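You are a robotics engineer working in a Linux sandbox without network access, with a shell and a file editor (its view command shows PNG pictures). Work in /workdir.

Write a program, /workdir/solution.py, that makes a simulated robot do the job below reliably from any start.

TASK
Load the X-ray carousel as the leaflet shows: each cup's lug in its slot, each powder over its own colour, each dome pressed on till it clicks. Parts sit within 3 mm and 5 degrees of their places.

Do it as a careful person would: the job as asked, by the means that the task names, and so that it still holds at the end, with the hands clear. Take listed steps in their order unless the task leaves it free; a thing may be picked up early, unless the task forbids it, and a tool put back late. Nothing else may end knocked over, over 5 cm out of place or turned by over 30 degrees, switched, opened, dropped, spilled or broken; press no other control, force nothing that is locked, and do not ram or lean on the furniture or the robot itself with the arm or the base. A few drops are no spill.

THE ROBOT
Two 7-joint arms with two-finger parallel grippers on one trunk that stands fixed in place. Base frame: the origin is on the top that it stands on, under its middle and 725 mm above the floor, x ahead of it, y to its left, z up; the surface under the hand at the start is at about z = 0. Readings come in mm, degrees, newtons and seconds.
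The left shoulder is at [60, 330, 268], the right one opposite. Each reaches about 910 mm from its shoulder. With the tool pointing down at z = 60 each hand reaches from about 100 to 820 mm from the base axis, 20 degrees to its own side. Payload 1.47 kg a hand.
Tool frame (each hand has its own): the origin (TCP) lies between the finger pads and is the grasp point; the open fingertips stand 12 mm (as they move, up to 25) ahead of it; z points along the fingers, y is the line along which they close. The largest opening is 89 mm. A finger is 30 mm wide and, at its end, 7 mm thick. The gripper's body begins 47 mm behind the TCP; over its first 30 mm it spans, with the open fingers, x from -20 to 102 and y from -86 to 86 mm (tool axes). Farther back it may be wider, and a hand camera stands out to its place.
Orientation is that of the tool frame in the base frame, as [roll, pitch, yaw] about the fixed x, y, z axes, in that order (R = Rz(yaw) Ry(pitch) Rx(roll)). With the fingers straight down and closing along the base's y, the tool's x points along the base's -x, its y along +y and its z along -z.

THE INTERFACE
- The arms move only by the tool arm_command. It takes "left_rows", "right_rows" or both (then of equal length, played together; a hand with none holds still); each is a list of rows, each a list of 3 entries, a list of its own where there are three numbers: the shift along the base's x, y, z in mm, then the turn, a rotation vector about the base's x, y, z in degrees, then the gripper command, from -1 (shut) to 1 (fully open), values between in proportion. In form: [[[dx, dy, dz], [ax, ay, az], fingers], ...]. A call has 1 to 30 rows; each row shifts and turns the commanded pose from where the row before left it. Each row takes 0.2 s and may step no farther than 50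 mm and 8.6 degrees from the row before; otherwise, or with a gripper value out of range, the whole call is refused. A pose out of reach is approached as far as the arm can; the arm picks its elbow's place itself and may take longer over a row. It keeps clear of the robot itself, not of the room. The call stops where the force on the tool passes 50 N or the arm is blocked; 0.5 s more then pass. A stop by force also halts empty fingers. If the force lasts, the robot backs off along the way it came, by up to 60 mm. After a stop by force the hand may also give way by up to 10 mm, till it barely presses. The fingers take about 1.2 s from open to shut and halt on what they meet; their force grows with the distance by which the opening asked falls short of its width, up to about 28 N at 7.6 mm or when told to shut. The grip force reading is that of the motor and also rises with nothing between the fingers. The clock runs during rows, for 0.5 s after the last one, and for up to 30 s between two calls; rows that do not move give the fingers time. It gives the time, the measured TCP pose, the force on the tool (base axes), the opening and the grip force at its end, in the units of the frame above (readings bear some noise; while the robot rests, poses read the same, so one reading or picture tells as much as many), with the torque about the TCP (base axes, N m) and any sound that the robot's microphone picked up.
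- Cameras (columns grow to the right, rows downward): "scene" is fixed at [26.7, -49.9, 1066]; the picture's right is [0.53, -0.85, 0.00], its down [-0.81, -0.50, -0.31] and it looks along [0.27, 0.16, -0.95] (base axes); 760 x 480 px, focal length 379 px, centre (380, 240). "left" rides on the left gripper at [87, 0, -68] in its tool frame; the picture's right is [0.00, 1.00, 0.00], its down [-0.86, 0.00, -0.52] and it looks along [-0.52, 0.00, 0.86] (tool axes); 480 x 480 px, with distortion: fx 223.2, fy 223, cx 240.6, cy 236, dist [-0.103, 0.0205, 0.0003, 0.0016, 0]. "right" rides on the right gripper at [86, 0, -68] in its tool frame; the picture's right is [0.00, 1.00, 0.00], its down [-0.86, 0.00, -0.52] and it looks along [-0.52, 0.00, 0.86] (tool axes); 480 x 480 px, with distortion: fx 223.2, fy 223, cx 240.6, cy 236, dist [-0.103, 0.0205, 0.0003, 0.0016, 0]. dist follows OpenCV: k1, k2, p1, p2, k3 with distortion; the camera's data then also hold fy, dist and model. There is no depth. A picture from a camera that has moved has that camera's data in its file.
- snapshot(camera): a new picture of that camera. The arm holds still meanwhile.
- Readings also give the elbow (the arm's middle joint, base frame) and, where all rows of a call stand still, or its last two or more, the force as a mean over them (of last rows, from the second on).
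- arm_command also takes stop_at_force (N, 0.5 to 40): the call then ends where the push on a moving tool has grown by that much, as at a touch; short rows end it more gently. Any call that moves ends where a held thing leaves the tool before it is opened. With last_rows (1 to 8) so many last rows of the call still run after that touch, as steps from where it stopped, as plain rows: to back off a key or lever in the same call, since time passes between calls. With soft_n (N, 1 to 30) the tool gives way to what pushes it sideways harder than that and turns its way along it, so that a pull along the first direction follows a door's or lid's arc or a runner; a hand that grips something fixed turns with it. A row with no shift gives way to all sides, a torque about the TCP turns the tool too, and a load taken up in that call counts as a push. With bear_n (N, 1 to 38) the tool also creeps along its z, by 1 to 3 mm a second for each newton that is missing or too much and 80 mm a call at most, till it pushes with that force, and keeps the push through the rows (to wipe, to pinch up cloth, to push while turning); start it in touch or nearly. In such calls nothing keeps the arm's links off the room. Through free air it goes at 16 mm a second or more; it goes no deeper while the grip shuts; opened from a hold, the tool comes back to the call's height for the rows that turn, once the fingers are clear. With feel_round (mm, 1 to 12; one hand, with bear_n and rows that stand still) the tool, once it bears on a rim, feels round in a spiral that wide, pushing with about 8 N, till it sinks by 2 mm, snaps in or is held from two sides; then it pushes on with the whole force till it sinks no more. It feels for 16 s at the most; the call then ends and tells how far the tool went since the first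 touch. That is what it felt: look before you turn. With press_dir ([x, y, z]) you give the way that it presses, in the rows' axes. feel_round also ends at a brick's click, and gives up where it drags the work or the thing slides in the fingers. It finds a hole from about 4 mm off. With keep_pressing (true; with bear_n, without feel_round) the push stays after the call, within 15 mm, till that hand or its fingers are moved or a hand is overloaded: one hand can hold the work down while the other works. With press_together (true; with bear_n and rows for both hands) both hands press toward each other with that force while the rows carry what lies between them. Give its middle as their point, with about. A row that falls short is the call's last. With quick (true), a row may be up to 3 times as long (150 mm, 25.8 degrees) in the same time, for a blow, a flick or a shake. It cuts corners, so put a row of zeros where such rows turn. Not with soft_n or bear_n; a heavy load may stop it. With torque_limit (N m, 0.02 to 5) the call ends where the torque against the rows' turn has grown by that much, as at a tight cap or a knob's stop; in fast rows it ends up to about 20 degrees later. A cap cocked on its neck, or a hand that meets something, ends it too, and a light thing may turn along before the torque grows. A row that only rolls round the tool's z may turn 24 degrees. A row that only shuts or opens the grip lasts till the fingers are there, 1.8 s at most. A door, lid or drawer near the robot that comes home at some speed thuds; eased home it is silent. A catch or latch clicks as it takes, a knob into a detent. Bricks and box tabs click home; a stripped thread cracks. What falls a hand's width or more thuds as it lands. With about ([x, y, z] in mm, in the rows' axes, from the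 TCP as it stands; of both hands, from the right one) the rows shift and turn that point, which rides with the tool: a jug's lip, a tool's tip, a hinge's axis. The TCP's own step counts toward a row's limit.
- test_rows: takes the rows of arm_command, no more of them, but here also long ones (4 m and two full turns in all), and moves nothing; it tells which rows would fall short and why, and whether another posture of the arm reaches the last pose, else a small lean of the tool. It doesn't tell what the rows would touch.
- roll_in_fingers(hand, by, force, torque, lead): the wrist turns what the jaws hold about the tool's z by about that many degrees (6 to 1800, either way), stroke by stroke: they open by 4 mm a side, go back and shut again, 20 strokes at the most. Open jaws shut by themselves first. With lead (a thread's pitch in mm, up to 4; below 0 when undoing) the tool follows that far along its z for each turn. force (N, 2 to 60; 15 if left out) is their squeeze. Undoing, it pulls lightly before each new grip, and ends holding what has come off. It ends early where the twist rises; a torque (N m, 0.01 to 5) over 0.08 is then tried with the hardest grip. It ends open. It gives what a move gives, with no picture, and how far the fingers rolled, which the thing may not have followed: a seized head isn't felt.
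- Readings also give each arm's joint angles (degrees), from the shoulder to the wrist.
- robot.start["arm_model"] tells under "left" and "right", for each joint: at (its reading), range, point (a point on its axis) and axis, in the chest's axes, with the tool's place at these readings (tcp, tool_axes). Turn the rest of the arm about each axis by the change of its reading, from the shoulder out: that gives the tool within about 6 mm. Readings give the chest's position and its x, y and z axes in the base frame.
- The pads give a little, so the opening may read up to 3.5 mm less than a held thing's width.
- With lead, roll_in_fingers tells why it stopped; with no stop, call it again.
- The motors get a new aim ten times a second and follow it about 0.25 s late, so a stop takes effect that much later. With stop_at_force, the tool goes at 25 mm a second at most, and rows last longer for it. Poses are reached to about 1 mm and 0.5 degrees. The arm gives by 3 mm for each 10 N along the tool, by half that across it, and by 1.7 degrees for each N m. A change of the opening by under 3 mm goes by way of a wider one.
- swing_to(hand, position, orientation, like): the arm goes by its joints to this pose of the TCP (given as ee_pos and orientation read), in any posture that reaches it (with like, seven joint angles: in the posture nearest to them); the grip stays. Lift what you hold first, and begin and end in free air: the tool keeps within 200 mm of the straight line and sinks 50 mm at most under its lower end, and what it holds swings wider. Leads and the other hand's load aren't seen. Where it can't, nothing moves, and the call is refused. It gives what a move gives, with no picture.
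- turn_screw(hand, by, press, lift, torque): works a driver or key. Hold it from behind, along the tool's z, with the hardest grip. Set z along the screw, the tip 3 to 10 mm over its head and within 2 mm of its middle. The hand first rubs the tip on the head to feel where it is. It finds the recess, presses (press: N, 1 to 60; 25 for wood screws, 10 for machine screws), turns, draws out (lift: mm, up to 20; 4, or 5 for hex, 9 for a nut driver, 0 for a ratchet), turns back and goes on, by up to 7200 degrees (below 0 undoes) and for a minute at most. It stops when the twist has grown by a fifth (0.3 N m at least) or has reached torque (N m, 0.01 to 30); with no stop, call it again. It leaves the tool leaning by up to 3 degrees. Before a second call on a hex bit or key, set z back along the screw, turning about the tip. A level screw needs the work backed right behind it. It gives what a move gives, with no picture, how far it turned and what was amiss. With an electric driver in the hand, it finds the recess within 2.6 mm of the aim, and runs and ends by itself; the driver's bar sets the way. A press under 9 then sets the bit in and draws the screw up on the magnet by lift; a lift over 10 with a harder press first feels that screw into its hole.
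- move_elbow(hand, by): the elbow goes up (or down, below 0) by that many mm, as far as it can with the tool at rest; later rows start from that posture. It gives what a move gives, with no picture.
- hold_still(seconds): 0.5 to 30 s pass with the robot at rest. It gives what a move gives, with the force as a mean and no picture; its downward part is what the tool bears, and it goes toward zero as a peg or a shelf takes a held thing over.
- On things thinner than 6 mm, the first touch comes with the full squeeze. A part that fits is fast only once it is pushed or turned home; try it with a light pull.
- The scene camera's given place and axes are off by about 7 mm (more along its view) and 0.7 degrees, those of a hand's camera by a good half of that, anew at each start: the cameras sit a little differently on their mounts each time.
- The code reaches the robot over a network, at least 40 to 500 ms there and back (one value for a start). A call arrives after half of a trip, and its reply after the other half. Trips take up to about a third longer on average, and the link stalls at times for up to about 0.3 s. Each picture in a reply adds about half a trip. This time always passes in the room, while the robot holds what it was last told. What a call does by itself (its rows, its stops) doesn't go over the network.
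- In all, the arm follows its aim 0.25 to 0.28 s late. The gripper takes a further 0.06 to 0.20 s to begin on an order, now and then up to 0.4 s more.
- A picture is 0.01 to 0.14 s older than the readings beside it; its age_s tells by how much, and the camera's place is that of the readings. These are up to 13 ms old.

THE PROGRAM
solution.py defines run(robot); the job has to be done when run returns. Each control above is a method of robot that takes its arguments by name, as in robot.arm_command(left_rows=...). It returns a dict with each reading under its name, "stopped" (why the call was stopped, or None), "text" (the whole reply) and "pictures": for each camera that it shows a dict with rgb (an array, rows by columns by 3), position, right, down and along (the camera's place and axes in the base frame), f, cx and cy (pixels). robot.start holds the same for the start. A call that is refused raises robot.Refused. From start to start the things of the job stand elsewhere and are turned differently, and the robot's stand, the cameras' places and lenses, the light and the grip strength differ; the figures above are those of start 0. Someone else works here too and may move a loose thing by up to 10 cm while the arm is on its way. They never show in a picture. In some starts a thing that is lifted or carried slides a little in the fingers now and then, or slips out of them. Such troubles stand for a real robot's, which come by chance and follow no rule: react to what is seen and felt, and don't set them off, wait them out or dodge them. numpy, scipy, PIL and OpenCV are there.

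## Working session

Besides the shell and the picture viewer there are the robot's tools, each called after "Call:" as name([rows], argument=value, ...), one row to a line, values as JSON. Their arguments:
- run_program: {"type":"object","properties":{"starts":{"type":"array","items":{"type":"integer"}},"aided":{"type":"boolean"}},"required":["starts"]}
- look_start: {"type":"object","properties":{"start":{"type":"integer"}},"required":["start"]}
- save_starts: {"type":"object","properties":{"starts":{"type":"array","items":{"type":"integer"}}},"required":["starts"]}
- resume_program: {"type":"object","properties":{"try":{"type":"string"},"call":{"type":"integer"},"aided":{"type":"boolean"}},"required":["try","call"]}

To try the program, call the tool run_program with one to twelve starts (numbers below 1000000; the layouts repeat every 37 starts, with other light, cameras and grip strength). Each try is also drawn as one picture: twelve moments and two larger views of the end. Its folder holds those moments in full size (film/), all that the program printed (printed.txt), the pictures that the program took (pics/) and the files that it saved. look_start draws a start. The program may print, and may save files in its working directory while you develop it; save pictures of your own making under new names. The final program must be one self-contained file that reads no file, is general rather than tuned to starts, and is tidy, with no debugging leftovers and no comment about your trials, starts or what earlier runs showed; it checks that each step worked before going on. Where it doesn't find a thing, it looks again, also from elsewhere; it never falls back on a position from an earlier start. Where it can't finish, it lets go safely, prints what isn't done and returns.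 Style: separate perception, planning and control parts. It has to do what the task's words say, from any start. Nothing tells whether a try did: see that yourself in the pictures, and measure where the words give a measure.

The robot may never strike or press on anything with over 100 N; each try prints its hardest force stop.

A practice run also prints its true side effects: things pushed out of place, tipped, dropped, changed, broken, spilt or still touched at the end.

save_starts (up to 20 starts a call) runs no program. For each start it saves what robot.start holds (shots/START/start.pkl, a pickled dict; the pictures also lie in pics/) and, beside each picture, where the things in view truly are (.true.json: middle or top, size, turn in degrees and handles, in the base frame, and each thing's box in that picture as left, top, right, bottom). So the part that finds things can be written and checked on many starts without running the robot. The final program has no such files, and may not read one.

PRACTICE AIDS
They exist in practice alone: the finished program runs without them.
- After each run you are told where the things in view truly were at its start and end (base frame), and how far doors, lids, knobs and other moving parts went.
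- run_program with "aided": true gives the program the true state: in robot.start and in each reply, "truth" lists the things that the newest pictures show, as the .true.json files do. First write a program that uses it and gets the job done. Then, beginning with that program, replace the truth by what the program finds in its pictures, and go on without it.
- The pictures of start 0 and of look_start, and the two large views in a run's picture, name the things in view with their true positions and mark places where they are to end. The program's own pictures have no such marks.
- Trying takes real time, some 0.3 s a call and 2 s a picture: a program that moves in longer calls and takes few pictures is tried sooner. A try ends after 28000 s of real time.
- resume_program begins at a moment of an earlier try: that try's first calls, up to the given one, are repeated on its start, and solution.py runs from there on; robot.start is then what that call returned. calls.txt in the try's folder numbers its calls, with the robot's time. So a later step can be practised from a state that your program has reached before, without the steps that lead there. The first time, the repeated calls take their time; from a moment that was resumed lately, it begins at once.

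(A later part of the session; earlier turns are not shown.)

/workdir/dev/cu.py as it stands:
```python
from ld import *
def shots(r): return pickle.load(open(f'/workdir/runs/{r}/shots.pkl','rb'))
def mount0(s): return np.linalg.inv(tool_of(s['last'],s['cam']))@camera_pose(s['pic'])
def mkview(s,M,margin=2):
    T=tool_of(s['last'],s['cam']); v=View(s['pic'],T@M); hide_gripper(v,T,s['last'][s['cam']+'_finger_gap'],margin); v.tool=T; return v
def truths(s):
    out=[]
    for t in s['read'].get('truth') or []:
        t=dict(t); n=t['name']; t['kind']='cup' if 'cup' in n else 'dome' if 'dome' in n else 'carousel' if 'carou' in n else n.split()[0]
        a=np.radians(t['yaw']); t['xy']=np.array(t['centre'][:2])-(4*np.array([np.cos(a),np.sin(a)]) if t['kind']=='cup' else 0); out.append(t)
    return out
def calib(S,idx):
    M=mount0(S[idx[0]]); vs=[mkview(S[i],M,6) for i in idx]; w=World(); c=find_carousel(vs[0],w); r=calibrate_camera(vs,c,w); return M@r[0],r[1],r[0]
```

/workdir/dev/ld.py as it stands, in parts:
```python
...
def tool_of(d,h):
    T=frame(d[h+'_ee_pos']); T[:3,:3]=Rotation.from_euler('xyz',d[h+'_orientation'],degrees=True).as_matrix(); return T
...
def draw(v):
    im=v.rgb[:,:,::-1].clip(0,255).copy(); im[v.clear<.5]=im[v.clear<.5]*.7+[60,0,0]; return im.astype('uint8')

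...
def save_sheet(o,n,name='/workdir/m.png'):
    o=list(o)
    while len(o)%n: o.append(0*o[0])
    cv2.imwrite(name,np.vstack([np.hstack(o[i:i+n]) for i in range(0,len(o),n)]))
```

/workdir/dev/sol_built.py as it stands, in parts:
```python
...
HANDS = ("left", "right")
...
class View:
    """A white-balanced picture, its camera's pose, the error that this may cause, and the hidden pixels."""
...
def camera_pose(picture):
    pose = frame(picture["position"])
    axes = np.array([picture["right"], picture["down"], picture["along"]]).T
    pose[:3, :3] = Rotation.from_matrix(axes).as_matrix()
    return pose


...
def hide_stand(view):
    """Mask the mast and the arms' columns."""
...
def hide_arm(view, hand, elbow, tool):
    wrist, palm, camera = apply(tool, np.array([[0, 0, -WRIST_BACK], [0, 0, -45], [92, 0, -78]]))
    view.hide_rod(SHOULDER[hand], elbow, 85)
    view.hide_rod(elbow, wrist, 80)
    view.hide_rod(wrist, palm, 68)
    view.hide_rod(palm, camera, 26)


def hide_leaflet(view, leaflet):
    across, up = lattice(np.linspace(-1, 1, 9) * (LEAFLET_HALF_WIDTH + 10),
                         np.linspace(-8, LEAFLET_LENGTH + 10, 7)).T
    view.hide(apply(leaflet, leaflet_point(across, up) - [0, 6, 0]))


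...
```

Call:
run_program(starts=[3,40,5,20], aided=true)

```text
start 3: the program ran to its end; ended at 900 s after 659 calls; force stops 0; side effects: none; picture: runs/012_start3/film.png
truly, at the start (base frame, mm): sample carousel middle [269.0, -117.0, 19.0], turned -91.0 degrees; sample cup middle [124.0, 19.0, 11.0], turned -93.0 degrees; blue powder sample middle [388.0, -346.0, 7.0], turned 64.0 degrees; sample cup middle [94.0, 111.0, 11.0], turned 107.0 degrees; red powder sample middle [118.0, -400.0, 7.0], turned -21.0 degrees; sample cup middle [225.0, 61.0, 11.0], turned 118.0 degrees; green powder sample middle [299.0, -401.0, 7.0], turned 122.0 degrees; sample cup middle [375.0, 176.0, 11.0], turned 37.0 degrees; yellow powder sample middle [268.0, -546.0, 7.0], turned 17.0 degrees; sample dome middle [455.0, 346.0, 12.0], turned 107.0 degrees; sample dome middle [353.0, 322.0, 12.0], turned 170.0 degrees; sample dome middle [187.0, -293.0, 12.0], turned -101.0 degrees; sample dome middle [467.0, -183.0, 12.0], turned 180.0 degrees; leaflet middle [628.0, -31.0, 133.0], turned -87.0 degrees; box of nitrile gloves middle [700.0, 380.0, 33.0], turned -86.0 degrees
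truly, at the end (base frame, mm): sample carousel middle [269.0, -117.0, 19.0], turned -91.0 degrees; sample cup middle [228.0, -156.0, 23.0], turned -134.0 degrees; blue powder sample middle [306.0, -80.0, 36.0], turned 78.0 degrees; sample cup middle [309.0, -78.0, 23.0], turned 44.0 degrees; red powder sample middle [118.0, -399.0, 7.0], turned -21.0 degrees; sample cup middle [229.0, -76.0, 23.0], turned 133.0 degrees; green powder sample middle [230.0, -154.0, 36.0], turned 136.0 degrees; sample cup middle [308.0, -158.0, 23.0], turned -47.0 degrees; yellow powder sample middle [231.0, -79.0, 36.0], turned 30.0 degrees; sample dome middle [455.0, 346.0, 12.0], turned 107.0 degrees; sample dome middle [231.0, -79.0, 40.0], turned 142.0 degrees; sample dome middle [231.0, -154.0, 40.0], turned -97.0 degrees; sample dome middle [306.0, -81.0, 40.0], turned -138.0 degrees
Setback: the right hand did not get hold of the red powder.
Setback: a red powder cannot be measured.
Setback: a red powder cannot be measured.
Setback: a red powder cannot be measured.
Setback: a red powder cannot be measured.
Setback: a red powder cannot be measured.
Setback: a red powder cannot be measured.
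Setback: a red powder cannot be measured.
Setback: a red powder cannot be measured.
Setback: a red powder cannot be measured.
Setback: a red powder cannot be measured.
Setback: a red powder cannot be measured.
Setback: a red powder cannot be measured.
Setback: a red powder cannot be measured.
Setback: a red powder cannot be measured.
Setback: a red powder cannot be measured.
Setback: a red powder cannot be measured.
Setback: a red powder cannot be measured.
Setback: a red powder cannot be measured.
Setback: a red powder cannot be measured.
Setback: a red powder cannot be measured.
Setback: the right hand did not get hold of the dome.
{'red': 1, 'blue': 3, 'yellow': 3, 'green': 3}

start 40: the program ran to its end; ended at 942 s after 772 calls; force stops 0; side effects: none; picture: runs/012_start40/film.png
truly, at the start (base frame, mm): sample carousel middle [269.0, -117.0, 19.0], turned -91.0 degrees; sample cup middle [124.0, 19.0, 11.0], turned -93.0 degrees; blue powder sample middle [388.0, -346.0, 7.0], turned 64.0 degrees; sample cup middle [94.0, 111.0, 11.0], turned 107.0 degrees; sample cup middle [225.0, 61.0, 11.0], turned 118.0 degrees; green powder sample middle [299.0, -401.0, 7.0], turned 122.0 degrees; sample cup middle [375.0, 176.0, 11.0], turned 37.0 degrees; yellow powder sample middle [268.0, -546.0, 7.0], turned 17.0 degrees; sample dome middle [455.0, 346.0, 12.0], turned 107.0 degrees; sample dome middle [353.0, 322.0, 12.0], turned 170.0 degrees; sample dome middle [187.0, -293.0, 12.0], turned -101.0 degrees; sample dome middle [467.0, -183.0, 12.0], turned 180.0 degrees; leaflet middle [628.0, -31.0, 133.0], turned -87.0 degrees; box of nitrile gloves middle [700.0, 380.0, 33.0], turned -86.0 degrees
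truly, at the end (base frame, mm): sample carousel middle [244.0, -101.0, 19.0], turned -91.0 degrees; sample cup middle [278.0, -111.0, 37.0], turned -63.0 degrees; blue powder sample middle [282.0, -64.0, 36.0], turned 84.0 degrees; sample cup middle [205.0, -61.0, 23.0], turned 135.0 degrees; red powder sample middle [118.0, -400.0, 7.0], turned -21.0 degrees; sample cup middle [285.0, -61.0, 23.0], turned 46.0 degrees; green powder sample middle [299.0, -401.0, 7.0], turned 122.0 degrees; sample cup middle [283.0, -142.0, 23.0], turned -44.0 degrees; yellow powder sample middle [208.0, -64.0, 36.0], turned 23.0 degrees; sample dome middle [455.0, 346.0, 12.0], turned 107.0 degrees; sample dome middle [207.0, -64.0, 40.0], turned -170.0 degrees; sample dome middle [187.0, -293.0, 12.0], turned -101.0 degrees; sample dome middle [282.0, -64.0, 40.0], turned -173.0 degrees
 in row 5 (right hand): the force on the tool changed by as much as was asked; the commanded pose now lies on the row's line, as far along as the tool got).
Setback: the right hand fell short (stopped in row 5 (right hand): the force on the tool changed by as much as was asked; the commanded pose now lies on the row's line, as far along as the tool got).
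Setback: the right hand fell short (stopped in row 5 (right hand): the force on the tool changed by as much as was asked; the commanded pose now lies on the row's line, as far along as the tool got).
Setback: the right hand fell short (stopped in row 5 (right hand): the force on the tool changed by as much as was asked; the commanded pose now lies on the row's line, as far along as the tool got).
Setback: the right hand fell short (stopped in row 5 (right hand): the force on the tool changed by as much as was asked; the commanded pose now lies on the row's line, as far along as the tool got).
Setback: the right hand fell short (stopped in row 4 (right hand): the force on the tool changed by as much as was asked; the commanded pose now lies on the row's line, as far along as the tool got).
Setback: the right hand fell short (stopped in row 5 (right hand): the force on the tool changed by as much as was asked; the commanded pose now lies on the row's line, as far along as the tool got).
Setback: the right hand fell short (stopped in row 5 (right hand): the force on the tool changed by as much as was asked; the commanded pose now lies on the row's line, as far along as the tool got).
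Setback: the right hand fell short (stopped in row 5 (right hand): the force on the tool changed by as much as was asked; the commanded pose now lies on the row's line, as far along as the tool got).
Setback: the right hand fell short (stopped in row 4 (right hand): the force on the tool changed by as much as was asked; the commanded pose now lies on the row's line, as far along as the tool got).
Setback: the right hand fell short (stopped in row 5 (right hand): the force on the tool changed by as much as was asked; the commanded pose now lies on the row's line, as far along as the tool got).
Setback: the right hand fell short (stopped in row 5 (right hand): the force on the tool changed by as much as was asked; the commanded pose now lies on the row's line, as far along as the tool got).
Setback: the blue powder does not go into its place.
Setback: the carousel is not where it was.
{'red': 0, 'blue': 3, 'yellow': 3, 'green': 0}

start 5: the program ran to its end; ended at 483 s after 345 calls; force stops 0; side effects: none; picture: runs/012_start5/film.png
truly, at the start (base frame, mm): sample carousel middle [346.0, 186.0, 19.0], turned -142.0 degrees; sample cup middle [320.0, 367.0, 11.0], turned -45.0 degrees; blue powder sample middle [286.0, -3.0, 7.0], turned -134.0 degrees; sample cup middle [188.0, 665.0, 11.0], turned 32.0 degrees; red powder sample middle [375.0, 24.0, 7.0], turned -1.0 degrees; sample cup middle [169.0, 124.0, 11.0], turned 139.0 degrees; green powder sample middle [148.0, -104.0, 7.0], turned 45.0 degrees; sample cup middle [109.0, 474.0, 11.0], turned -4.0 degrees; yellow powder sample middle [379.0, -157.0, 7.0], turned 5.0 degrees; sample dome middle [352.0, 463.0, 12.0], turned -3.0 degrees; sample dome middle [363.0, 638.0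, 12.0], turned 70.0 degrees; sample dome middle [455.0, -4.0, 12.0], turned -32.0 degrees; sample dome middle [266.0, -160.0, 12.0], turned 173.0 degrees; leaflet middle [628.0, 144.0, 133.0], turned -96.0 degrees; box of nitrile gloves middle [700.0, 680.0, 33.0], turned -86.0 degrees
truly, at the end (base frame, mm): sample carousel middle [336.0, 185.0, 19.0], turned -142.0 degrees; sample cup middle [329.0, 128.0, 23.0], turned -97.0 degrees; blue powder sample middle [389.0, 178.0, 36.0], turned -142.0 degrees; sample cup middle [393.0, 178.0, 23.0], turned -8.0 degrees; red powder sample middle [329.0, 131.0, 36.0], turned -9.0 degrees; sample cup middle [279.0, 192.0, 23.0], turned 173.0 degrees; green powder sample middle [282.0, 192.0, 36.0], turned 40.0 degrees; sample cup middle [343.0, 241.0, 23.0], turned 81.0 degrees; yellow powder sample middle [342.0, 237.0, 36.0], turned 6.0 degrees; sample dome middle [342.0, 237.0, 40.0], turned -21.0 degrees; sample dome middle [389.0, 178.0, 40.0], turned 62.0 degrees; sample dome middle [329.0, 132.0, 40.0], turned -29.0 degrees; sample dome middle [283.0, 192.0, 40.0], turned -163.0 degrees
Setback: a cup is not where it was seen.
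Setback: a cup is not where it was seen.
{'red': 3, 'blue': 3, 'yellow': 3, 'green': 3}

start 20: the program ran to its end; ended at 630 s after 384 calls; force stops 0; side effects: none; picture: runs/012_start20/film.png
truly, at the start (base frame, mm): sample carousel middle [178.0, 55.0, 19.0], turned -87.0 degrees; sample cup middle [249.0, 283.0, 11.0], turned -155.0 degrees; blue powder sample middle [228.0, -267.0, 7.0], turned 11.0 degrees; sample cup middle [430.0, 455.0, 11.0], turned 6.0 degrees; red powder sample middle [291.0, -104.0, 7.0], turned -102.0 degrees; sample cup middle [253.0, 378.0, 11.0], turned -161.0 degrees; green powder sample middle [145.0, -235.0, 7.0], turned 87.0 degrees; sample cup middle [510.0, 349.0, 11.0], turned 100.0 degrees; yellow powder sample middle [195.0, -152.0, 7.0], turned 145.0 degrees; sample dome middle [333.0, 445.0, 12.0], turned 105.0 degrees; sample dome middle [303.0, 192.0, 12.0], turned 65.0 degrees; sample dome middle [268.0, -346.0, 12.0], turned 61.0 degrees; sample dome middle [334.0, -243.0, 12.0], turned 158.0 degrees; leaflet middle [579.0, 48.0, 133.0], turned -86.0 degrees; box of nitrile gloves middle [650.0, 530.0, 33.0], turned -86.0 degrees
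truly, at the end (base frame, mm): sample carousel middle [178.0, 55.0, 19.0], turned -87.0 degrees; sample cup middle [216.0, 96.0, 23.0], turned 48.0 degrees; blue powder sample middle [214.0, 94.0, 36.0], turned 26.0 degrees; sample cup middle [220.0, 16.0, 23.0], turned -42.0 degrees; red powder sample middle [217.0, 19.0, 36.0], turned -92.0 degrees; sample cup middle [136.0, 92.0, 23.0], turned 138.0 degrees; green powder sample middle [142.0, 16.0, 36.0], turned 74.0 degrees; sample cup middle [140.0, 13.0, 23.0], turned -132.0 degrees; yellow powder sample middle [138.0, 90.0, 36.0], turned 153.0 degrees; sample dome middle [139.0, 90.0, 40.0], turned 85.0 degrees; sample dome middle [214.0, 93.0, 40.0], turned 89.0 degrees; sample dome middle [142.0, 15.0, 40.0], turned 76.0 degrees; sample dome middle [217.0, 19.0, 40.0], turned 156.0 degrees
Setback: the left hand fell short (stopped in row 7 (left hand): the held thing left the tool; the commanded pose is now the measured one).
Setback: the left hand did not get hold of the dome.
Setback: the left hand fell short (stopped in row 5 (left hand): the held thing left the tool; the commanded pose is now the measured one).
Setback: the left hand fell short (stopped in row 8 (left hand): the held thing left the tool; the commanded pose is now the measured one).
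Setback: the left hand fell short (stopped in row 5 (left hand): the held thing left the tool; the commanded pose is now the measured one).
{'red': 3, 'blue': 3, 'yellow': 3, 'green': 3}
```

```bash
cd /workdir; for r in 012_start3 012_start40 012_start5 012_start20; do echo == $r; tail -1 runs/$r/log.txt; grep -c "insert -> True" runs/$r/log.txt; grep -c "insert -> False" runs/$r/log.txt; grep -c SLID runs/$r/log.txt; grep -c move_ runs/$r/log.txt;  grep -c swing runs/$r/log.txt; grep -c TEST runs/$r/log.txt; done; cat > dev/v.sh <<'E'
#!/bin/bash
# v.sh run from to
sed -n "$2,$3p" /workdir/runs/$1/log.txt | sed 's/  */ /g; s/\[ /[/g; s/ \]/]/g; s/. *stop_at_force.: /sf/' | cut -c1-${4:-200}
E
chmod +x dev/v.sh; grep -n "SETBACK\|SLID\|insert ->" runs/012_start40/log.txt | head -20 | cut -c1-200
```

```text
== 012_start3
END real 946.5495021343231
10
4
1
11
0
5
== 012_start40
END real 1048.1541414260864
6
6
5
6
0
0
== 012_start5
END real 530.3615975379944
12
6
0
5
0
0
== 012_start20
END real 628.5629756450653
12
2
1
8
0
9
45:  insert -> False
56:  insert -> False
69:  insert -> True
84:SETBACK in pick the right hand did not get hold of the cup
116:  insert -> False
130:  insert -> False
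145:  insert -> True
174:  insert -> False
178:SETBACK in check_load the cup slipped out
187:SETBACK in reach_for a cup is not where it was seen
208:SETBACK in insert the right hand fell short (stopped in row 5 (right hand): the force on the tool changed by as much as was asked; the commanded pose now lies on the row's line, as far along as th
241:SETBACK in insert the right hand fell short (stopped in row 5 (right hand): the force on the tool changed by as much as was asked; the commanded pose now lies on the row's line, as far along as th
272:SETBACK in insert the right hand fell short (stopped in row 5 (right hand): the force on the tool changed by as much as was asked; the commanded pose now lies on the row's line, as far along as th
303:SETBACK in insert the right hand fell short (stopped in row 5 (right hand): the force on the tool changed by as much as was asked; the commanded pose now lies on the row's line, as far along as th
335:SETBACK in insert the right hand fell short (stopped in row 5 (right hand): the force on the tool changed by as much as was asked; the commanded pose now lies on the row's line, as far along as th
362:SETBACK in pick the right hand fell short (stopped in row 4 (right hand): the held thing left the tool; the commanded pose is now the measured one)
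387:SETBACK in insert the right hand fell short (stopped in row 5 (right hand): the force on the tool changed by as much as was asked; the commanded pose now lies on the row's line, as far along as th
419:SETBACK in insert the right hand fell short (stopped in row 5 (right hand): the force on the tool changed by as much as was asked; the commanded pose now lies on the row's line, as far along as th
450:SETBACK in insert the right hand fell short (stopped in row 5 (right hand): the force on the tool changed by as much as was asked; the commanded pose now lies on the row's line, as far along as th
482:SETBACK in insert the right hand fell short (stopped in row 5 (right hand): the force on the tool changed by as much as was asked; the commanded pose now lies on the row's line, as far along as th
```

```bash
cd /workdir && sed -i 's/| cut -c1/| sed "s\/ J \\[[-0-9 ]*\\]\/\/; s\/STOP stopped in row [0-9]* ([a-z]* hand): the force.*; t[a-z ]*\/STOPF \/" | cut -c1/' dev/v.sh && dev/v.sh 012_start40 24 70; dev/v.sh 012_start40 152 187
```

```text
 #17 t35.9 arm_c r n3 [94.7 106.7 110.5] [-179.8 0. 96.8] F [0.5 0.1 -0.3] gap 58.0 
 reach_for -> yellow cost 12 [95. 107.3 0.] yaw 106.5 tilt 0.0 tool [438.7 85.4 31.3 11.1 -0.] | TRUE sample cup err [-0.2 0.1 0.] yaw 107.0 tilt 0
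 #18 t37.1 arm_c r n3 [92.1 107.5 60.8] [-179.8 -0.1 96.2] F [0.6 0.9 0.3] gap 58.0 
 #19 t39.2 arm_c r n7 {sf8} [97.2 106. 32.8] [179.7 -0.1 96.3] F [-0.5 0.1 -0.4] gap 58.0 
 #20 t40.2 arm_c r n2 [95.3 107.4 30.8] [179.7 -0.1 96.8] F [0.7 0.7 -0.1] gap 58.0 
 #21 t42.3 arm_c r n2 [94.9 107.5 30.9] [-179.9 -0.2 96.8] F [0. -0.8 0.1] gap 43.4 
 #22 snap 4 right
 #23 t44.0 arm_c r n4 [93.8 107.1 77.3] [-179.8 0.1 96.8] F [0. -0.9 -0.9] gap 43.4 HELD d[0.5 0.7 0.4] yaw 1 tilt 0
 pick -> [-0.47, -0.28, 30.9] pitch 0.2 spin -9.2
 #25 t46.8 arm_c r n10 [231.2 -79.2 81.4] [179.9 -0.2 124.8] F [-0.4 0.2 -1.] gap 43.4 HELD d[0.9 0.1 -0.5] yaw 1 tilt 0
 #26 snap 5 right
 check_load -> [-0.41, -0.28, 31.29] pitch -0.1 spin -9.3| TRUE sample cup err [-0.6 -0.8 -0.5] yaw 135.0 tilt 0
insert yellow () {'feel': False} carousel [268.5 -117.6 0.] yaw -46.1 tilt 0.0
 #27 t49.5 arm_c r n8 {sf6} [232.8 -79.2 49.5] [179.9 -0.3 124.7] F [0. -0.4 0.3] gap 43.4 HELD d[0.6 0.4 -0.4] yaw 1 tilt 0
 #28 t50.5 arm_c r n2 [231.3 -78.9 51.] [-179.8 0.1 124.7] F [-0.1 0.1 -1.1] gap 43.4 HELD d[0.2 0.8 0.1] yaw 1 tilt 0
 #29 t51.6 arm_c r n2 [232.6 -77.9 50.5] [-179.8 -0.6 124.7] F [0.1 -0.6 -0.6] gap 43.4 HELD d[0.1 0.5 -0.4] yaw 1 tilt 0
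 #30 t52.6 arm_c r n2 [232.6 -78.8 51.6] [-179.8 0.1 124.7] F [-0.4 0.5 0.4] gap 43.4 HELD d[0.3 0.5 -0.3] yaw 1 tilt 0
 #31 t53.6 arm_c r n2 [231.5 -78.8 51.2] [179.8 -0.2 124.7] F [0.2 -0.3 0.] gap 43.4 HELD d[0.1 0.4 0.3] yaw 1 tilt 0
touch_down off [-0.3 0.1 8.3]
 #32 t55.0 arm_c r n8 {sf3} [230.6 -79.3 48.2] [179.8 -0.2 124.7] F [0.7 0.5 -0.6] gap 43.4 STOPF HELD d[0.6 0.6 -0.7] yaw 1 tilt 0
 touch_down -> off [-1.2 -0.4 5.3]
 insert -> False
 #33 t56.2 arm_c r n3 [229.9 -79.8 79.] [179.8 -0.3 124.7] F [0.6 -0.1 -0.3] gap 43.4 HELD d[0.3 0.1 0.1] yaw 1 tilt 0
 #35 t57.4 arm_c r n2 [232.7 -78.8 79.7] [-179.7 -0.2 124.8] F [-0.1 -0.1 -0.6] gap 43.4 HELD d[0.3 0.4 -0.2] yaw 1 tilt 0
 #36 snap 6 right
 check_load -> [-0.42, -0.28, 31.29] pitch -0.0 spin -9.4| TRUE sample cup err [-0.3 -0.5 -0.2] yaw 135.0 tilt 0
insert yellow () {'feel': False} carousel [268.4 -117.8 0.] yaw -46.1 tilt 0.0
 #37 t60.0 arm_c r n7 {sf6} [232.7 -79.1 51.4] [-179.7 -0.2 124.8] F [0.2 -0.2 -0.3] gap 43.4 HELD d[0.5 0.6 -0.5] yaw 1 tilt 0
 #38 t61.0 arm_c r n2 [231.5 -78.8 50.9] [179.9 -0.2 124.7] F [-0.7 -0.2 -0.8] gap 43.4 HELD d[0.1 0.4 -0.] yaw 1 tilt 0
touch_down off [-0.2 0.3 8.]
 #39 t62.8 arm_c r n8 {sf3} [231.5 -79.2 47.1] [179.9 -0.2 124.7] F [1.4 0.6 -1.2] gap 43.4 STOPF HELD d[0.5 0.7 0.2] yaw 1 tilt 0
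 touch_down -> off [-0.2 -0.1 4.2]
 insert -> False
 #40 t64.0 arm_c r n3 [229.8 -79.3 78.2] [179.9 -0.2 124.7] F [0.3 0. -0.4] gap 43.4 HELD d[0.7 0.5 0.3] yaw 1 tilt 0
 #42 t65.2 arm_c r n2 [232. -79.9 78.9] [179.9 -0.2 124.7] F [-0.2 0.1 -0.7] gap 43.4 HELD d[0.5 0.1 -0.] yaw 1 tilt 0
 #43 snap 7 right
 check_load -> [-0.41, -0.28, 31.3] pitch -0.1 spin -9.4| TRUE sample cup err [0.2 -0.5 -0.] yaw 135.0 tilt 0
insert yellow () {'feel': True} carousel [268.7 -117.7 0.] yaw -46.1 tilt 0.0
 #44 t67.7 arm_c r n7 {sf6} [232.3 -77.8 51.3] [179.9 -0.2 124.7] F [1. 0.4 -0.8] gap 43.4 HELD d[0. 0.6 0.4] yaw 1 tilt 0
 #45 t68.7 arm_c r n2 [232.6 -78.9 50.9] [-179.4 -0.2 124.7] F [0.5 -0.3 -0.7] gap 43.4 HELD d[0.8 -0.2 0.] yaw 1 tilt 0
 #46 t69.7 arm_c r n2 [232.4 -79. 50.5] [179.9 -0.2 124.7] F [0.4 0.2 -0.1] gap 43.4 HELD d[0.8 -0.2 -0.4] yaw 1 tilt 0
 #47 t70.7 arm_c r n2 [232.3 -79.2 51.1] [179.9 -0.2 124.7] F [0.5 0.1 -0.4] gap 43.4 HELD d[0.9 0. 0.2] yaw 1 tilt 0
touch_down off [0.2 -0.2 8.2]
 #48 t73.0 arm_c r n8 {sf3} [232.3 -79.4 43.] [-179.4 -0.2 124.7] F [0.3 -0.3 -0.5] gap 43.4 HELD d[0.3 -0.2 0.1] yaw 1 tilt 0
 touch_down -> off [0.2 -0.4 0.1]
 insert -> True
 #49 t74.4 arm_c r n2 [232.2 -79.5 42.] [-179.4 -0.2 124.7] F [0. -0.6 0.2] gap 54.6 HELD d[0.3 -0.1 -0.9] yaw 1 tilt 0
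 #113 snap 17 right
 #115 t154.5 arm_c r n2 [372. 173.7 111.6] [-179.9 -0.1 37.1] F [0.6 0. 0.] gap 58.4 
 reach_for -> red cost 25 [372.1 173.6 0.] yaw 37.0 tilt 0.0 tool [592.4 58.2 31.3 -21.2 -0.] | TRUE sample cup err [0.3 -0. 0.] yaw 37.0 tilt 0
 #116 t155.9 arm_c r n4 [369.5 173.5 59.8] [-179.9 0.1 37.1] F [0.3 0. 0.2] gap 58.4 
 #117 t158.0 arm_c r n7 {sf8} [371.9 172.9 34.4] [-179.9 0.1 37.1] F [-0.3 -0.7 -0.2] gap 58.4 
 #118 t159.0 arm_c r n2 [372.5 173.8 30.7] [-179.9 0.1 37.1] F [-0.2 0.5 -0.1] gap 58.4 
 #119 t160.6 arm_c r n2 [372.6 173.7 30.8] [-179.9 0.1 37.1] F [-0.8 -1.1 -0.2] gap 43.7 
 #120 snap 18 right
 #121 t162.3 arm_c r n4 [372.3 173.4 78.4] [-179.9 0.1 37.1] F [-0.4 0. -0.7] gap 43.7 HELD d[0.3 -0.5 -0.4] yaw 0 tilt 0
 pick -> [-0.48, 0.04, 30.8] pitch -0.1 spin 0.5
 #123 t166.3 arm_c r n16 [305.5 -157. 79.2] [179.6 0. -46.] F [0. -0.1 -0.5] gap 43.7 HELD d[0.4 0.1 0.4] yaw 0 tilt 1
 #124 snap 19 right
 check_load -> [-0.43, 0.04, 31.08] pitch -0.3 spin 0.5| TRUE sample cup err [-0.2 0.3 0.4] yaw -46.0 tilt 1
insert red () {'feel': False} carousel [268.8 -117.1 0.] yaw -46.1 tilt 0.0
 #125 t168.8 arm_c r n7 {sf6} [307. -154.7 49.9] [-179.6 0.3 -45.6] F [0.7 -0.4 -1.2] gap 43.7 HELD d[-0.4 0.3 0.1] yaw 0 tilt 0
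 #126 t169.8 arm_c r n2 [304.7 -154.9 50.6] [179.9 0. -45.6] F [-1.2 0.1 -0.2] gap 43.7 HELD d[0.3 0.4 -0.2] yaw 0 tilt 0
 #127 t171.5 arm_c r n2 [306.1 -155.8 52.4] [180. 0. -45.7] F [-0.9 -0.6 3.2] gap 35.9 HELD d[-0.6 0.1 9.6] yaw 2 tilt 0
 #128 t172.5 arm_c r n2 [306.1 -155.7 52.5] [180. 0. -45.7] F [-1.7 -2. 5.3] gap 35.9 HELD d[-0.5 0.2 9.7] yaw 2 tilt 0
 #129 t173.5 arm_c r n2 [306.3 -155.8 52.5] [180. 0.3 -45.7] F [-4.4 -3.7 13.2] gap 35.9 HELD d[-0.6 0.3 9.7] yaw 2 tilt 0
touch_down off [0.4 -0.1 9.7]
 #130 t174.8 arm_c r n9 {sf3} [306.2 -155.9 52.5] [180. 0.3 -45.8] F [0.8 0.3 1.1] gap 35.9 STOPF HELD d[-0.6 0.1 9.7] yaw 2 tilt 0
 touch_down -> off [0.3 -0.2 9.7]
 insert -> False
 #131 t176.0 arm_c r n3 [305.7 -156.8 77.6] [-179.6 0.2 -45.7] F [0.5 0. -0.7] gap 35.9 HELD d[-0.2 0. 9.8] yaw 2 tilt 0
 #133 t177.2 arm_c r n2 [305.4 -156.1 79.5] [179.8 0. -45.7] F [0. 0.3 -1.] gap 35.9 HELD d[-0.3 -0.7 9.7] yaw 2 tilt 0
 #134 snap 20 right
SETBACK in check_load the cup slipped out
recover right
 #135 t179.0 arm_c r n2 [305.5 -156. 79.5] [179.9 0. -45.7] F [0.7 0.5 -0.5] gap 58.3 HELD d[0.4 -1.3 36.7] yaw 1 tilt 0
 #136 t180.2 arm_c r n3 [307.7 -153.9 103.3] [179.9 0. -45.8] F [-0.7 0.7 0.] gap 58.3 
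 #137 snap 21 right
reach_for =========== right cup [305.9 -348.8 0.] yaw -83.0 tilt 0.0 real 204 | d[471,-186]e16s9 d[354,321]e1s9 d[459,343]e18s9 gp[298,-400]e5s7 bp[387,-346]e6s8 d[187,-291]e2s8 c[125,23]e1s8L c[306,-
park left
 #139 t184.3 arm_c r n8 [304.1 -349.3 112.9] [180. 0.3 -63.1] F [-0.5 0.1 0.3] gap 58.3 
 #140 snap 22 right
SETBACK in reach_for a cup is not where it was seen
```

```bash
cd /workdir && cat > dev/sl.py <<'E'
import re,sys,numpy as np
for r in sys.argv[1:]:
    last=None; name=''; tot=0; n=0
    for i,l in enumerate(open(f'/workdir/runs/{r}/log.txt'),1):
        m=re.match(r'reach_for =+ \w+ (\D+) \[',l)
        if m: name=m[1]; last=None
        m=re.match(r'\s+#(\d+) t(\S+) .*?(\[.*?\]).*gap (\S+) .*HELD d\[(.*?)\] yaw (\S+) tilt (\S+)',l)
        if m:
            d=np.array(m[5].split(),float); t=float(m[2]); gap=float(m[4]); cur=(d,float(m[6]),float(m[7]),t)
            if last is None: t0=t-1.5; last=(np.zeros(3),cur[1],0,t0); n+=1
            tot+=t-last[3]
            if (np.linalg.norm(d-last[0])>1.7 or abs(cur[2]-last[2])>=3 or abs((cur[1]-last[1]+180)%360-180)>=3):
                print(r,i,name,f'#{m[1]} t{t} +{t-t0:.0f}s z{m[3].strip("[]").split()[2]} gap',gap,last[0],last[1:3],'->',d,cur[1:3],'LEFT' if 'left the tool' in l else '', 'bear' if 'bear' in l else 'sf' if 'STOP' in l else '')
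            last=cur
    print(r,'held',n,'times',round(tot),'s')
E
python3 dev/sl.py 012_start3 012_start40 012_start5 012_start20
```

```text
012_start3 118 cup #84 t148.8 +9s z52.9 gap 43.4 [ 0.2 -0.2  0.5] (0.0, 0.0) -> [ 0.1 -0.6 -0.8] (-0.0, 6.0)  
012_start3 155 cup #110 t186.5 +47s z44.9 gap 54.4 [-0.  -0.7 -0.8] (-1.0, 4.0) -> [ 0.2 -0.7  1.2] (-1.0, 0.0)  
012_start3 held 10 times 218 s
012_start40 168 cup #127 t171.5 +11s z52.4 gap 35.9 [ 0.3  0.4 -0.2] (0.0, 0.0) -> [-0.6  0.1  9.6] (2.0, 0.0)  
012_start40 180 cup #135 t179.0 +18s z79.5 gap 58.3 [-0.3 -0.7  9.7] (2.0, 0.0) -> [ 0.4 -1.3 36.7] (1.0, 0.0)  
012_start40 361 cup #277 t353.0 +2s z78. gap 0.0 [0. 0. 0.] (-5.0, 0) -> [-2.1 -3.6 46.7] (-5.0, 0.0) LEFT sf
012_start40 550 cup #424 t526.5 +8s z79.1 gap 42.9 [ 0.5 -0.8 -0.1] (0.0, 0.0) -> [ 0.1 -0.   4.1] (-1.0, 1.0)  
012_start40 553 cup #427 t528.9 +11s z82.9 gap 42.9 [ 0.1 -0.   4.1] (-1.0, 1.0) -> [-0.5 -0.4 -0.2] (1.0, 1.0)  
012_start40 571 cup #442 t548.9 +2s z80.8 gap 43.0 [0. 0. 0.] (0.0, 0) -> [ 0.3 -0.8  2.9] (0.0, 1.0)  
012_start40 577 cup #446 t552.5 +5s z68.1 gap 43.0 [0.3 0.2 2.6] (-0.0, 1.0) -> [ 0.1  0.8 -0.8] (0.0, 0.0)  sf
012_start40 705 cup #548 t675.0 +3s z78.5 gap 43.3 [ 0.1 -0.1 -0.8] (-0.0, 0.0) -> [ 0.2 -0.3  2. ] (-1.0, 0.0)  
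012_start40 709 cup #550 t677.0 +5s z68.1 gap 43.3 [ 0.2 -0.3  2. ] (-1.0, 0.0) -> [ 0.7 -0.2 -0.4] (0.0, 0.0)  sf
012_start40 780 blue powder #605 t742.8 +2s z110.3 gap 44.4 [0. 0. 0.] (94.0, 0) -> [-4.6 -2.3 82.5] (94.0, 0.0)  
012_start40 782 blue powder #608 t745.6 +4s z110.9 gap 44.4 [-4.6 -2.3 82.5] (94.0, 0.0) -> [-4.1 -0.1 83.1] (94.0, 0.0)  
012_start40 784 blue powder #609 t746.8 +6s z60.6 gap 44.4 [-4.1 -0.1 83.1] (94.0, 0.0) -> [-4.9 -4.2 32.8] (94.0, 0.0)  
012_start40 785 blue powder #610 t748.8 +8s z34. gap 44.4 [-4.9 -4.2 32.8] (94.0, 0.0) -> [-4.5  1.7  6.2] (94.0, 0.0)  
012_start40 786 blue powder #611 t749.8 +8s z31.4 gap 44.4 [-4.5  1.7  6.2] (94.0, 0.0) -> [-4.4 -1.7  3.6] (94.0, 0.0)  
012_start40 789 blue powder #614 t753.1 +12s z84.3 gap 29.7 [-4.1 -0.6  3.6] (94.0, 0.0) -> [-0.4 -0.1 -0.1] (64.0, 0.0)  
012_start40 865 yellow powder #678 t822.4 +6s z84.7 gap 29.4 [-0.3 -0.6  0.1] (17.0, 0.0) -> [-0.1  0.3  3.7] (19.0, 1.0)  
012_start40 869 yellow powder #682 t825.1 +8s z87.4 gap 29.4 [-0.2 -0.1  3.7] (19.0, 1.0) -> [-0.1  0.1 -0.3] (19.0, 1.0)  
012_start40 899 dome #704 t854.2 +6s z61.9 gap 43.7 [-0.6  0.1 -0.1] (-180.0, 0.0) -> [-1.3 -0.5  1.1] (179.0, 12.0)  
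012_start40 900 dome #705 t855.2 +7s z60.3 gap 43.7 [-1.3 -0.5  1.1] (179.0, 12.0) -> [-0.6 -0.1  1.7] (180.0, 8.0)  
012_start40 905 dome #708 t860.6 +13s z51.6 gap 43.7 [ 0.4 -0.4  0.4] (-178.0, 4.0) -> [-1.2 -0.5 -0.2] (-176.0, 0.0)  bear
012_start40 held 28 times 502 s
012_start5 held 12 times 239 s
012_start20 141 cup #103 t188.2 +2s z80. gap 44.0 [0. 0. 0.] (-107.0, 0) -> [ 5.3 -2.7  0.4] (-107.0, 0.0)  
012_start20 144 cup #105 t191.7 +5s z78. gap 0.0 [ 5.3 -2.7  0.4] (-107.0, 0.0) -> [45.2 22.2 46.6] (-104.0, 0.0) LEFT sf
012_start20 200 red powder #148 t263.2 +4s z83.7 gap 29.1 [-0.8  0.1 -0.3] (-102.0, 0.0) -> [-1.3 -0.   2.9] (-99.0, 0.0)  
012_start20 204 red powder #150 t265.5 +6s z71.6 gap 29.1 [-1.3 -0.   2.9] (-99.0, 0.0) -> [-1.7  0.5  1. ] (-99.0, 0.0)  
012_start20 259 blue powder #195 t335.5 +5s z82.3 gap 29.5 [-1.   0.3  0.1] (11.0, 0.0) -> [-0.6  0.1  0.7] (19.0, 0.0)  
012_start20 337 dome #258 t426.2 +2s z90.6 gap 0.1 [0. 0. 0.] (82.0, 0) -> [-0.1  0.1 65.4] (82.0, 0.0) LEFT sf
012_start20 386 dome #298 t490.1 +4s z88.4 gap 0.0 [-0.9  0.1  0.1] (105.0, 0.0) -> [  10.  -116.7   64.1] (111.0, 0.0) LEFT sf
012_start20 461 dome #358 t587.0 +2s z88.9 gap 0.1 [0. 0. 0.] (59.0, 0) -> [-0.5  6.5 63.5] (59.0, 0.0) LEFT sf
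012_start20 held 16 times 244 s
```

```bash
cd /workdir && n=$(grep -n "did not get hold of the red" runs/012_start3/log.txt | cut -d: -f1); dev/v.sh 012_start3 $((n-13)) $((n+22)) 170; dev/v.sh 012_start3 114 152 150 | grep -v snap
```

```text
 #220 TEST right hand would fall short: row 16 (row 16: the arm would meet the robot's body; short by 28.0 mm and 0.0 degrees; no clear posture reaches the last pose from
 #221 TEST right hand would fall short: row 17 (row 17: the arm would meet the robot's body; short by 22.0 mm and 0.0 degrees; no clear posture reaches the last pose from
 #223 t362.9 arm_c r n20 [132.5 -441.8 100.3] [180. 29.8 -70.] F [0.7 -0.1 -0.1] gap 43.5 
 #224 t364.4 move_ r n0 [132.8 -441.6 100.2] [179.9 29.9 -69.9] F [0.1 0.2 -0.2] gap 43.5 
 #225 snap 35 right
 #226 TEST right hand would fall short: row 4 (row 4: the arm would meet the robot's body; short by 22.0 mm and 0.0 degrees; no clear posture reaches the last pose from h
 #228 t368.3 arm_c r n4 [150.4 -440.4 95.6] [179.7 35.8 -50.3] F [-0.1 0.7 -0.1] gap 43.5 
 #229 snap 36 right
 #231 t371.8 arm_c r n3 [159.2 -444.2 109.] [-179.7 24.2 -49.6] F [-0.5 -0.4 1.2] gap 43.5 
 reach_for -> red cost 89 [135.8 -415.8 0.] yaw 0.0 tilt 0.0 tool [118.2 -48.6 35.3 -1.4 24.] | TRUE red powder sample err [17.8 -15.8 0.] yaw -21.0 tilt 0
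 #232 t373.5 arm_c r n4 [145.3 -427.2 61.6] [-179.8 23.8 -50.2] F [-0.4 -0.5 -0.6] gap 43.5 
 #233 t375.8 arm_c r n7 {sf8} [138.5 -418.4 35.1] [179.6 24.1 -49.9] F [-0.5 0.5 0.] gap 43.5 
 #234 t377.8 arm_c r n2 [138.6 -418.6 35.2] [179.6 24.1 -49.9] F [0.3 0.3 -0.5] gap 0.0 
SETBACK in pick the right hand did not get hold of the red powder
recover right
 #235 t380.1 arm_c r n2 [138.6 -418.5 35.1] [179.6 24.1 -49.9] F [0.1 -0.5 0.1] gap 57.8 
 #236 t382.0 arm_c r n5 [157.8 -441.5 106.6] [179.6 24. -49.9] F [0.5 -0.1 -0.1] gap 57.8 
 #237 snap 37 right
search 
park left
 #239 t387.6 arm_c r n13 [308.4 -298.2 303.3] [-179.8 0. -100.9] F [0.5 0.7 0.6] gap 57.8 
 #240 t389.4 move_ r n0 [308.3 -298.7 302.9] [-179.8 0.1 -100.9] F [-0.3 -0.2 0.7] gap 57.8 
 #241 snap 38 right
 #242 snap 39 scene
 search -> d[355,321]e1s9 d[460,347]e17s8 d[468,-186]e2s8 d[188,-296]e2s9 rp[118,-397]e5s7
reach_for =========== right red powder [118.3 -397.3 0.] yaw 0.0 tilt 0.0 real 397 | d[355,321]e1s9 d[460,347]e17s8 d[468,-186]e2s8 d[188,-296]e2s9 rp[118,-397]e5s7
park left
 #244 t397.1 arm_c r n13 [149. -434. 100.3] [-180. 30.1 -50.1] F [-0.3 0.4 -0.9] gap 44.1 
 #245 t398.8 move_ r n0 [149.3 -434. 100.6] [-180. 30.1 -50.1] F [-0.6 -0.4 -0.8] gap 44.1 
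 #246 snap 40 right
 #248 t402.0 arm_c r n2 [148. -432.7 100.4] [-180. 30.1 -50.1] F [0.1 0.9 0.4] gap 44.1 
 #249 snap 41 right
 #251 t405.2 arm_c r n2 [148.1 -432.7 100.4] [-180. 30.1 -50.1] F [-0.1 0.1 0.6] gap 44.1 
 #252 snap 42 right
 #254 t408.5 arm_c r n2 [147.3 -432.7 101.] [179.8 29.6 -49.7] F [-0.2 0.3 -0.2] gap 44.1 
 #255 snap 43 right
 #82 t145.6 arm_c r n16 [305.4 -155.7 78.4] [179.8 -0.1 -35.9] F [0. 0.3 -0.9] gap 43.4 HELD d[0.2 -0.2 0.5] yaw 0 tilt 0
 check_load -> SLID [1.0, 0.52, 31.77] pitch -5.3 spin 9.8| TRUE sample cup err [-0.3 -1.7 -0.4] yaw -46.0 tilt 0
insert red () {'feel': False} carousel [268.4 -117.6 0.] yaw -46.3 tilt 0.0
 #84 t148.8 arm_c r n7 {sf6} [307.7 -156.3 52.9] [180. 5.5 -36.8] F [0.3 -0.1 -0.9] gap 43.4 HELD d[0.1 -0.6 -0.8] yaw -0 tilt 6
 #85 t150.1 arm_c r n2 [306.4 -157. 51.5] [180. 5.5 -36.8] F [0.4 -0.1 0.8] gap 43.4 HELD d[0.5 -0.6 -0.3] yaw -0 tilt 6
 #86 t151.4 arm_c r n2 [307.6 -156.4 52.3] [180. 5.5 -36.3] F [0.2 0.5 -1.3] gap 43.4 HELD d[0.1 -0.7 -0.4] yaw 0 tilt 6
 #87 t152.8 arm_c r n2 [306.3 -157.1 51.1] [-179.9 5.1 -36.6] F [0.9 -0.7 -0.4] gap 43.4 HELD d[0.4 -0.7 -0.7] yaw -1 tilt 5
 #88 t154.1 arm_c r n2 [307.3 -156.7 51.5] [-179.9 5.1 -36.6] F [-0.4 -0.4 -0.9] gap 43.4 HELD d[0.6 -0.3 -0.3] yaw -1 tilt 5
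touch_down off [0.4 -0. 7.8]
 #89 t156.6 arm_c r n8 {sf3} [307.9 -156.2 45.1] [-179.9 5. -36.6] F [-0.2 0.1 0.2] gap 43.4 STOPF HELD d[-0.2 -0.4 -0.6] yaw -1 tilt 5
 touch_down -> off [1. 0.5 1.4]
 insert -> False
 #90 t158.1 arm_c r n3 [310.5 -159. 80.5] [179.8 5.3 -36.7] F [1.2 -0.2 -0.8] gap 43.4 HELD d[0.4 -0.6 -0.3] yaw -1 tilt 5
 #92 t159.8 arm_c r n2 [306. -156. 79.3] [-179.9 5.7 -36.7] F [0.2 -0.6 -0.5] gap 43.4 HELD d[0.9 -0.8 -0.5] yaw -1 tilt 5
 check_load -> [0.22, 0.52, 31.24] pitch -1.6 spin 10.2| TRUE sample cup err [-1.3 -0. 2.6] yaw -47.0 tilt 5
insert red () {'feel': False} carousel [268.5 -117.5 0.] yaw -46.3 tilt 0.0
 #94 t163.0 arm_c r n7 {sf6} [307.4 -156.5 51.1] [-179.8 5. -36.6] F [-0.5 0.5 -0.9] gap 43.4 HELD d[0. -0.9 -0.6] yaw -1 tilt 5
 #95 t164.4 arm_c r n2 [307. -156.8 52.1] [179.8 5.3 -36.6] F [0.5 -0.2 -1.1] gap 43.4 HELD d[0.1 -0.1 -0.6] yaw -1 tilt 5
 #96 t165.7 arm_c r n2 [307.9 -156.4 51.8] [179.8 5.3 -36.6] F [-0.2 -0.9 -0.5] gap 43.4 HELD d[-0.2 -0.6 0.1] yaw -1 tilt 5
 #97 t167.0 arm_c r n2 [306.4 -155.9 51.1] [-179.9 5.7 -36.1] F [0.2 -0.6 0.4] gap 43.4 HELD d[0.6 -0.4 -0.7] yaw -0 tilt 5
 #98 t168.3 arm_c r n2 [306.9 -157.1 51.9] [-179.9 5.1 -36.9] F [0.5 -0.4 -1.] gap 43.4 HELD d[-0. -0.3 0.2] yaw -0 tilt 5
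touch_down off [-0.1 -0.6 8.2]
 #99 t170.8 arm_c r n8 {sf3} [307.5 -156.7 45.3] [-179.7 5.3 -36.5] F [-0.9 0.6 0.6] gap 43.4 STOPF HELD d[-0.1 -0.9 -0.4] yaw -1 tilt 5
 touch_down -> off [0.5 -0.2 1.6]
 insert -> False
 #100 t172.3 arm_c r n3 [309.5 -158.7 80.1] [-179.8 5.4 -36.5] F [0.5 0.3 -0.1] gap 43.4 HELD d[0.6 -0.2 -0.7] yaw -1 tilt 5
 #102 t174.1 arm_c r n2 [307.7 -156.9 79.4] [-179.8 5.4 -36.5] F [-0.2 -0.2 -0.4] gap 43.4 HELD d[0.3 -0.2 -0.4] yaw -1 tilt 5
 check_load -> [0.24, 0.52, 31.2] pitch -1.7 spin 10.1| TRUE sample cup err [-0.4 0. 1.7] yaw -47.0 tilt 5
insert red () {'feel': True} carousel [268.6 -117.5 0.] yaw -46.2 tilt 0.0
 #104 t177.3 arm_c r n7 {sf6} [305.9 -155.2 51.6] [179.9 5. -36.5] F [-0.1 0.2 -1.1] gap 43.4 HELD d[-0.2 -0.4 -1.1] yaw -1 tilt 4
 #105 t178.6 arm_c r n2 [307.4 -157. 51.3] [179.7 5.7 -36.5] F [0. -0.4 -0.3] gap 43.4 HELD d[0.6 -0.6 -0.5] yaw -1 tilt 5
 #106 t179.9 arm_c r n2 [306.6 -157.2 52.4] [-179.8 5.4 -36.5] F [0.6 -0.1 -1.2] gap 43.4 HELD d[0.2 -0.5 -0.4] yaw -1 tilt 5
 #107 t181.2 arm_c r n2 [307.4 -155.8 52.1] [-179.9 5.4 -36.5] F [-0.5 -0.5 -1.4] gap 43.4 HELD d[0.6 -0.3 -0.7] yaw -1 tilt 5
 #108 t182.5 arm_c r n2 [307.6 -156.7 52.] [179.9 5. -36.5] F [-0.3 -0.3 0.] gap 43.4 HELD d[0.3 -0.2 -0.7] yaw -1 tilt 4
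touch_down off [0.5 -0.2 8.3]
 #109 t184.8 arm_c r n8 {sf3} [306.6 -156.4 44.9] [180. 5.2 -36.5] F [0.4 0.6 1.1] gap 43.4 STOPF HELD d[-0. -0.7 -0.8] yaw -1 tilt 4
```

```bash
cd /workdir && dev/v.sh 012_start20 131 146 170; grep -h -A3 "^touch_down" runs/012_start5/log.txt runs/012_start20/log.txt | grep "touch_down\|feel" | sed 's/  */ /g' | cut -c1-130 | paste -s | sed 's/touch_down off/\n/g'
```

```text
reach_for =========== left cup [510.4 345.1 0.] yaw 99.5 tilt 0.0 real 177 | d[334,445]e2s10 d[302,192]e2s9 c[510,345]e1s8L d[332,-253]e33s7 yp[194,-151]e1s9 gp[140,-244]
park right
 #95 t176.5 arm_c l n14 [512.6 345.8 112.7] [179.9 0.1 29.4] F [-0.4 0.6 0.] gap 58.0 
 #96 snap 16 left
 #98 t180.1 arm_c l n2 [510.5 345.9 110.3] [179.9 0.1 28.9] F [0.1 -0.6 0.5] gap 58.0 
 reach_for -> RELAY cost 122 [510.6 345.7 0.] yaw 98.8 tilt 0.0 tool [450.9 2. 31.3 26.8 -0.] | TRUE sample cup err [-0.1 0.7 0.] yaw 100.0 tilt 0
 #99 t181.7 arm_c l n3 [510.6 344.9 60.2] [-180. -0.2 28.9] F [0.3 -0.4 -0.8] gap 58.0 
 #100 t184.0 arm_c l n7 {sf8} [510.3 345.4 31.4] [-180. -0.3 28.9] F [0.3 0.2 -0.3] gap 58.0 
 #101 t185.9 arm_c l n2 [510.4 345.3 31.6] [179.9 -0.3 28.9] F [-0.1 -0.3 -0.2] gap 44.0 
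 #102 snap 17 left
 #103 t188.2 arm_c l n4 [510.5 344.9 80.] [179.9 -0.3 28.9] F [-0.4 -0.3 -1.3] gap 44.0 HELD d[5.3 -2.7 0.4] yaw -107 tilt 0
 pick -> [0.95, -0.65, 31.6] pitch 0.3 spin -178.7
rest left
 #105 t191.7 arm_c l n7 [323.6 299.7 78.] [-180. -0.2 30.8] F [-0.5 -1. -0.6] gap 0.0 STOP stopped in row 7 (left hand): the held thing left the tool; the commanded pose 
SETBACK in travel the left hand fell short (stopped in row 7 (left hand): the held thing left the tool; the commanded pose is now the measured one)
recover left

 [-0.4 -0.3 7.6]	 touch_down -> off [-0.5 0.6 0.2]	
 [ 0.5 -0.3 7.9]	 touch_down -> off [-0.6 -0.2 4.7]	
 [-0.1 0.1 8.7]	 touch_down -> off [ 0.5 0.4 -0. ]	
 [0.4 0.5 8.2]	 touch_down -> off [ 0.4 -0.8 4.8]	
 [-0.3 -0.2 7.8]	 touch_down -> off [ 0.1 -0.3 4. ]	
 [0.3 0.7 7.7]	 touch_down -> off [0.2 0. 5. ]	 #108 t164.8 arm_c l n3 {'bear_n': 8, 'feel_round': 4} [283.8 192.4 43.1] [-179.6 0.2 -157.4] F [ 2.4 -6.2 7. ] gap 43.5 J [ 46 -1	
 [-0.6 0.9 6.8]	 touch_down -> off [0.2 0.4 5.3]	
 [-0.3 0.1 8.1]	 touch_down -> off [ 0. -0.1 5.3]	
 [-0.2 0.1 7.9]	 touch_down -> off [-0.3 -0.2 0.2]	
 [ 0.2 -0. 6.8]	 touch_down -> off [-0. -0. 0.]	
 [-0.2 -0.3 7.2]	 touch_down -> off [0.8 0. 0.1]	
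 [-0.1 -0.6 7.3]	 touch_down -> off [ 0.1 -0.4 -0.1]	
 [-0.1 0.4 6.9]	 touch_down -> off [-0.4 0.2 3.1]	
 [-0.4 0.1 7.1]	 touch_down -> off [-0.2 -0.6 0.1]	
 [0.5 0.3 7.6]	 touch_down -> off [ 0.3 -0.2 0.5]	
 [-0.1 0. 8.3]	 touch_down -> off [ 0.1 -0.3 -0.1]	
 [0.4 0. 7.9]	 touch_down -> off [ 0.2 -0.6 0.1]	
 [-0.1 0.3 8. ]	 touch_down -> off [0.1 0.6 0.3]	
 [0.2 0.3 8.3]	 touch_down -> off [0.1 0.7 0.1]	
 [ 0. -0.3 7.9]	 touch_down -> off [-0.5 -0.9 2.1]	
 [-0.8 0. 8.1]	 touch_down -> off [0.8 0. 0.2]	
 [ 0.1 -0.3 7.9]	 touch_down -> off [-0. -0.2 0.2]	
 [0.3 0.1 8. ]	 touch_down -> off [0.2 0.2 4.5]	
 [ 0.2 -0.1 8.3]	 touch_down -> off [ 0.1 -0.4 -0. ]	
 [ 1. -0. 6.5]	 touch_down -> off [-0.1 -0.3 0.6]	
 [0.2 0.6 7.3]	 touch_down -> off [-0.5 -0. 0. ]	
 [-0.7 -0.4 7.2]	 touch_down -> off [ 0.3 -0.3 0.3]	
 [-0.3 -0.1 7.2]	 touch_down -> off [0.7 0.7 0.1]	
 [ 0.2 -0.3 8.2]	 touch_down -> off [ 0.4 -0.2 -0.1]	
 [-0.3 0. 7.7]	 touch_down -> off [ 0.3 -1.1 3.8]	
 [-0.2 -0.1 8.6]	 touch_down -> off [0.1 0.4 0.3]	
 [-0.2 -0.1 8.2]	 touch_down -> off [0.1 0.2 0.6]
```

```bash
cd /workdir/dev && cat > sv.py <<'E'
from cu import *
def fullview(s):
    v=mkview(s,s['mount'],2 if s['cal'] else 6) if s['cam']!='scene' else View(s['pic'],camera_pose(s['pic']),25)
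    hide_stand(v)
    for h in HANDS:
        if h!=s['cam']: hide_arm(v,h,np.array(s['last'][h+'_elbow']),tool_of(s['last'],h))
    hide_leaflet(v,s['leaflet']); return v
if __name__=='__main__':
    Sx=shots(sys.argv[1]); save_sheet([cv2.resize(draw(fullview(Sx[int(i)])),(480,480)) for i in sys.argv[2:]],min(3,len(sys.argv)-2))
E
python3 sv.py 012_start3 35 36 40
```

```text
(no output)
```

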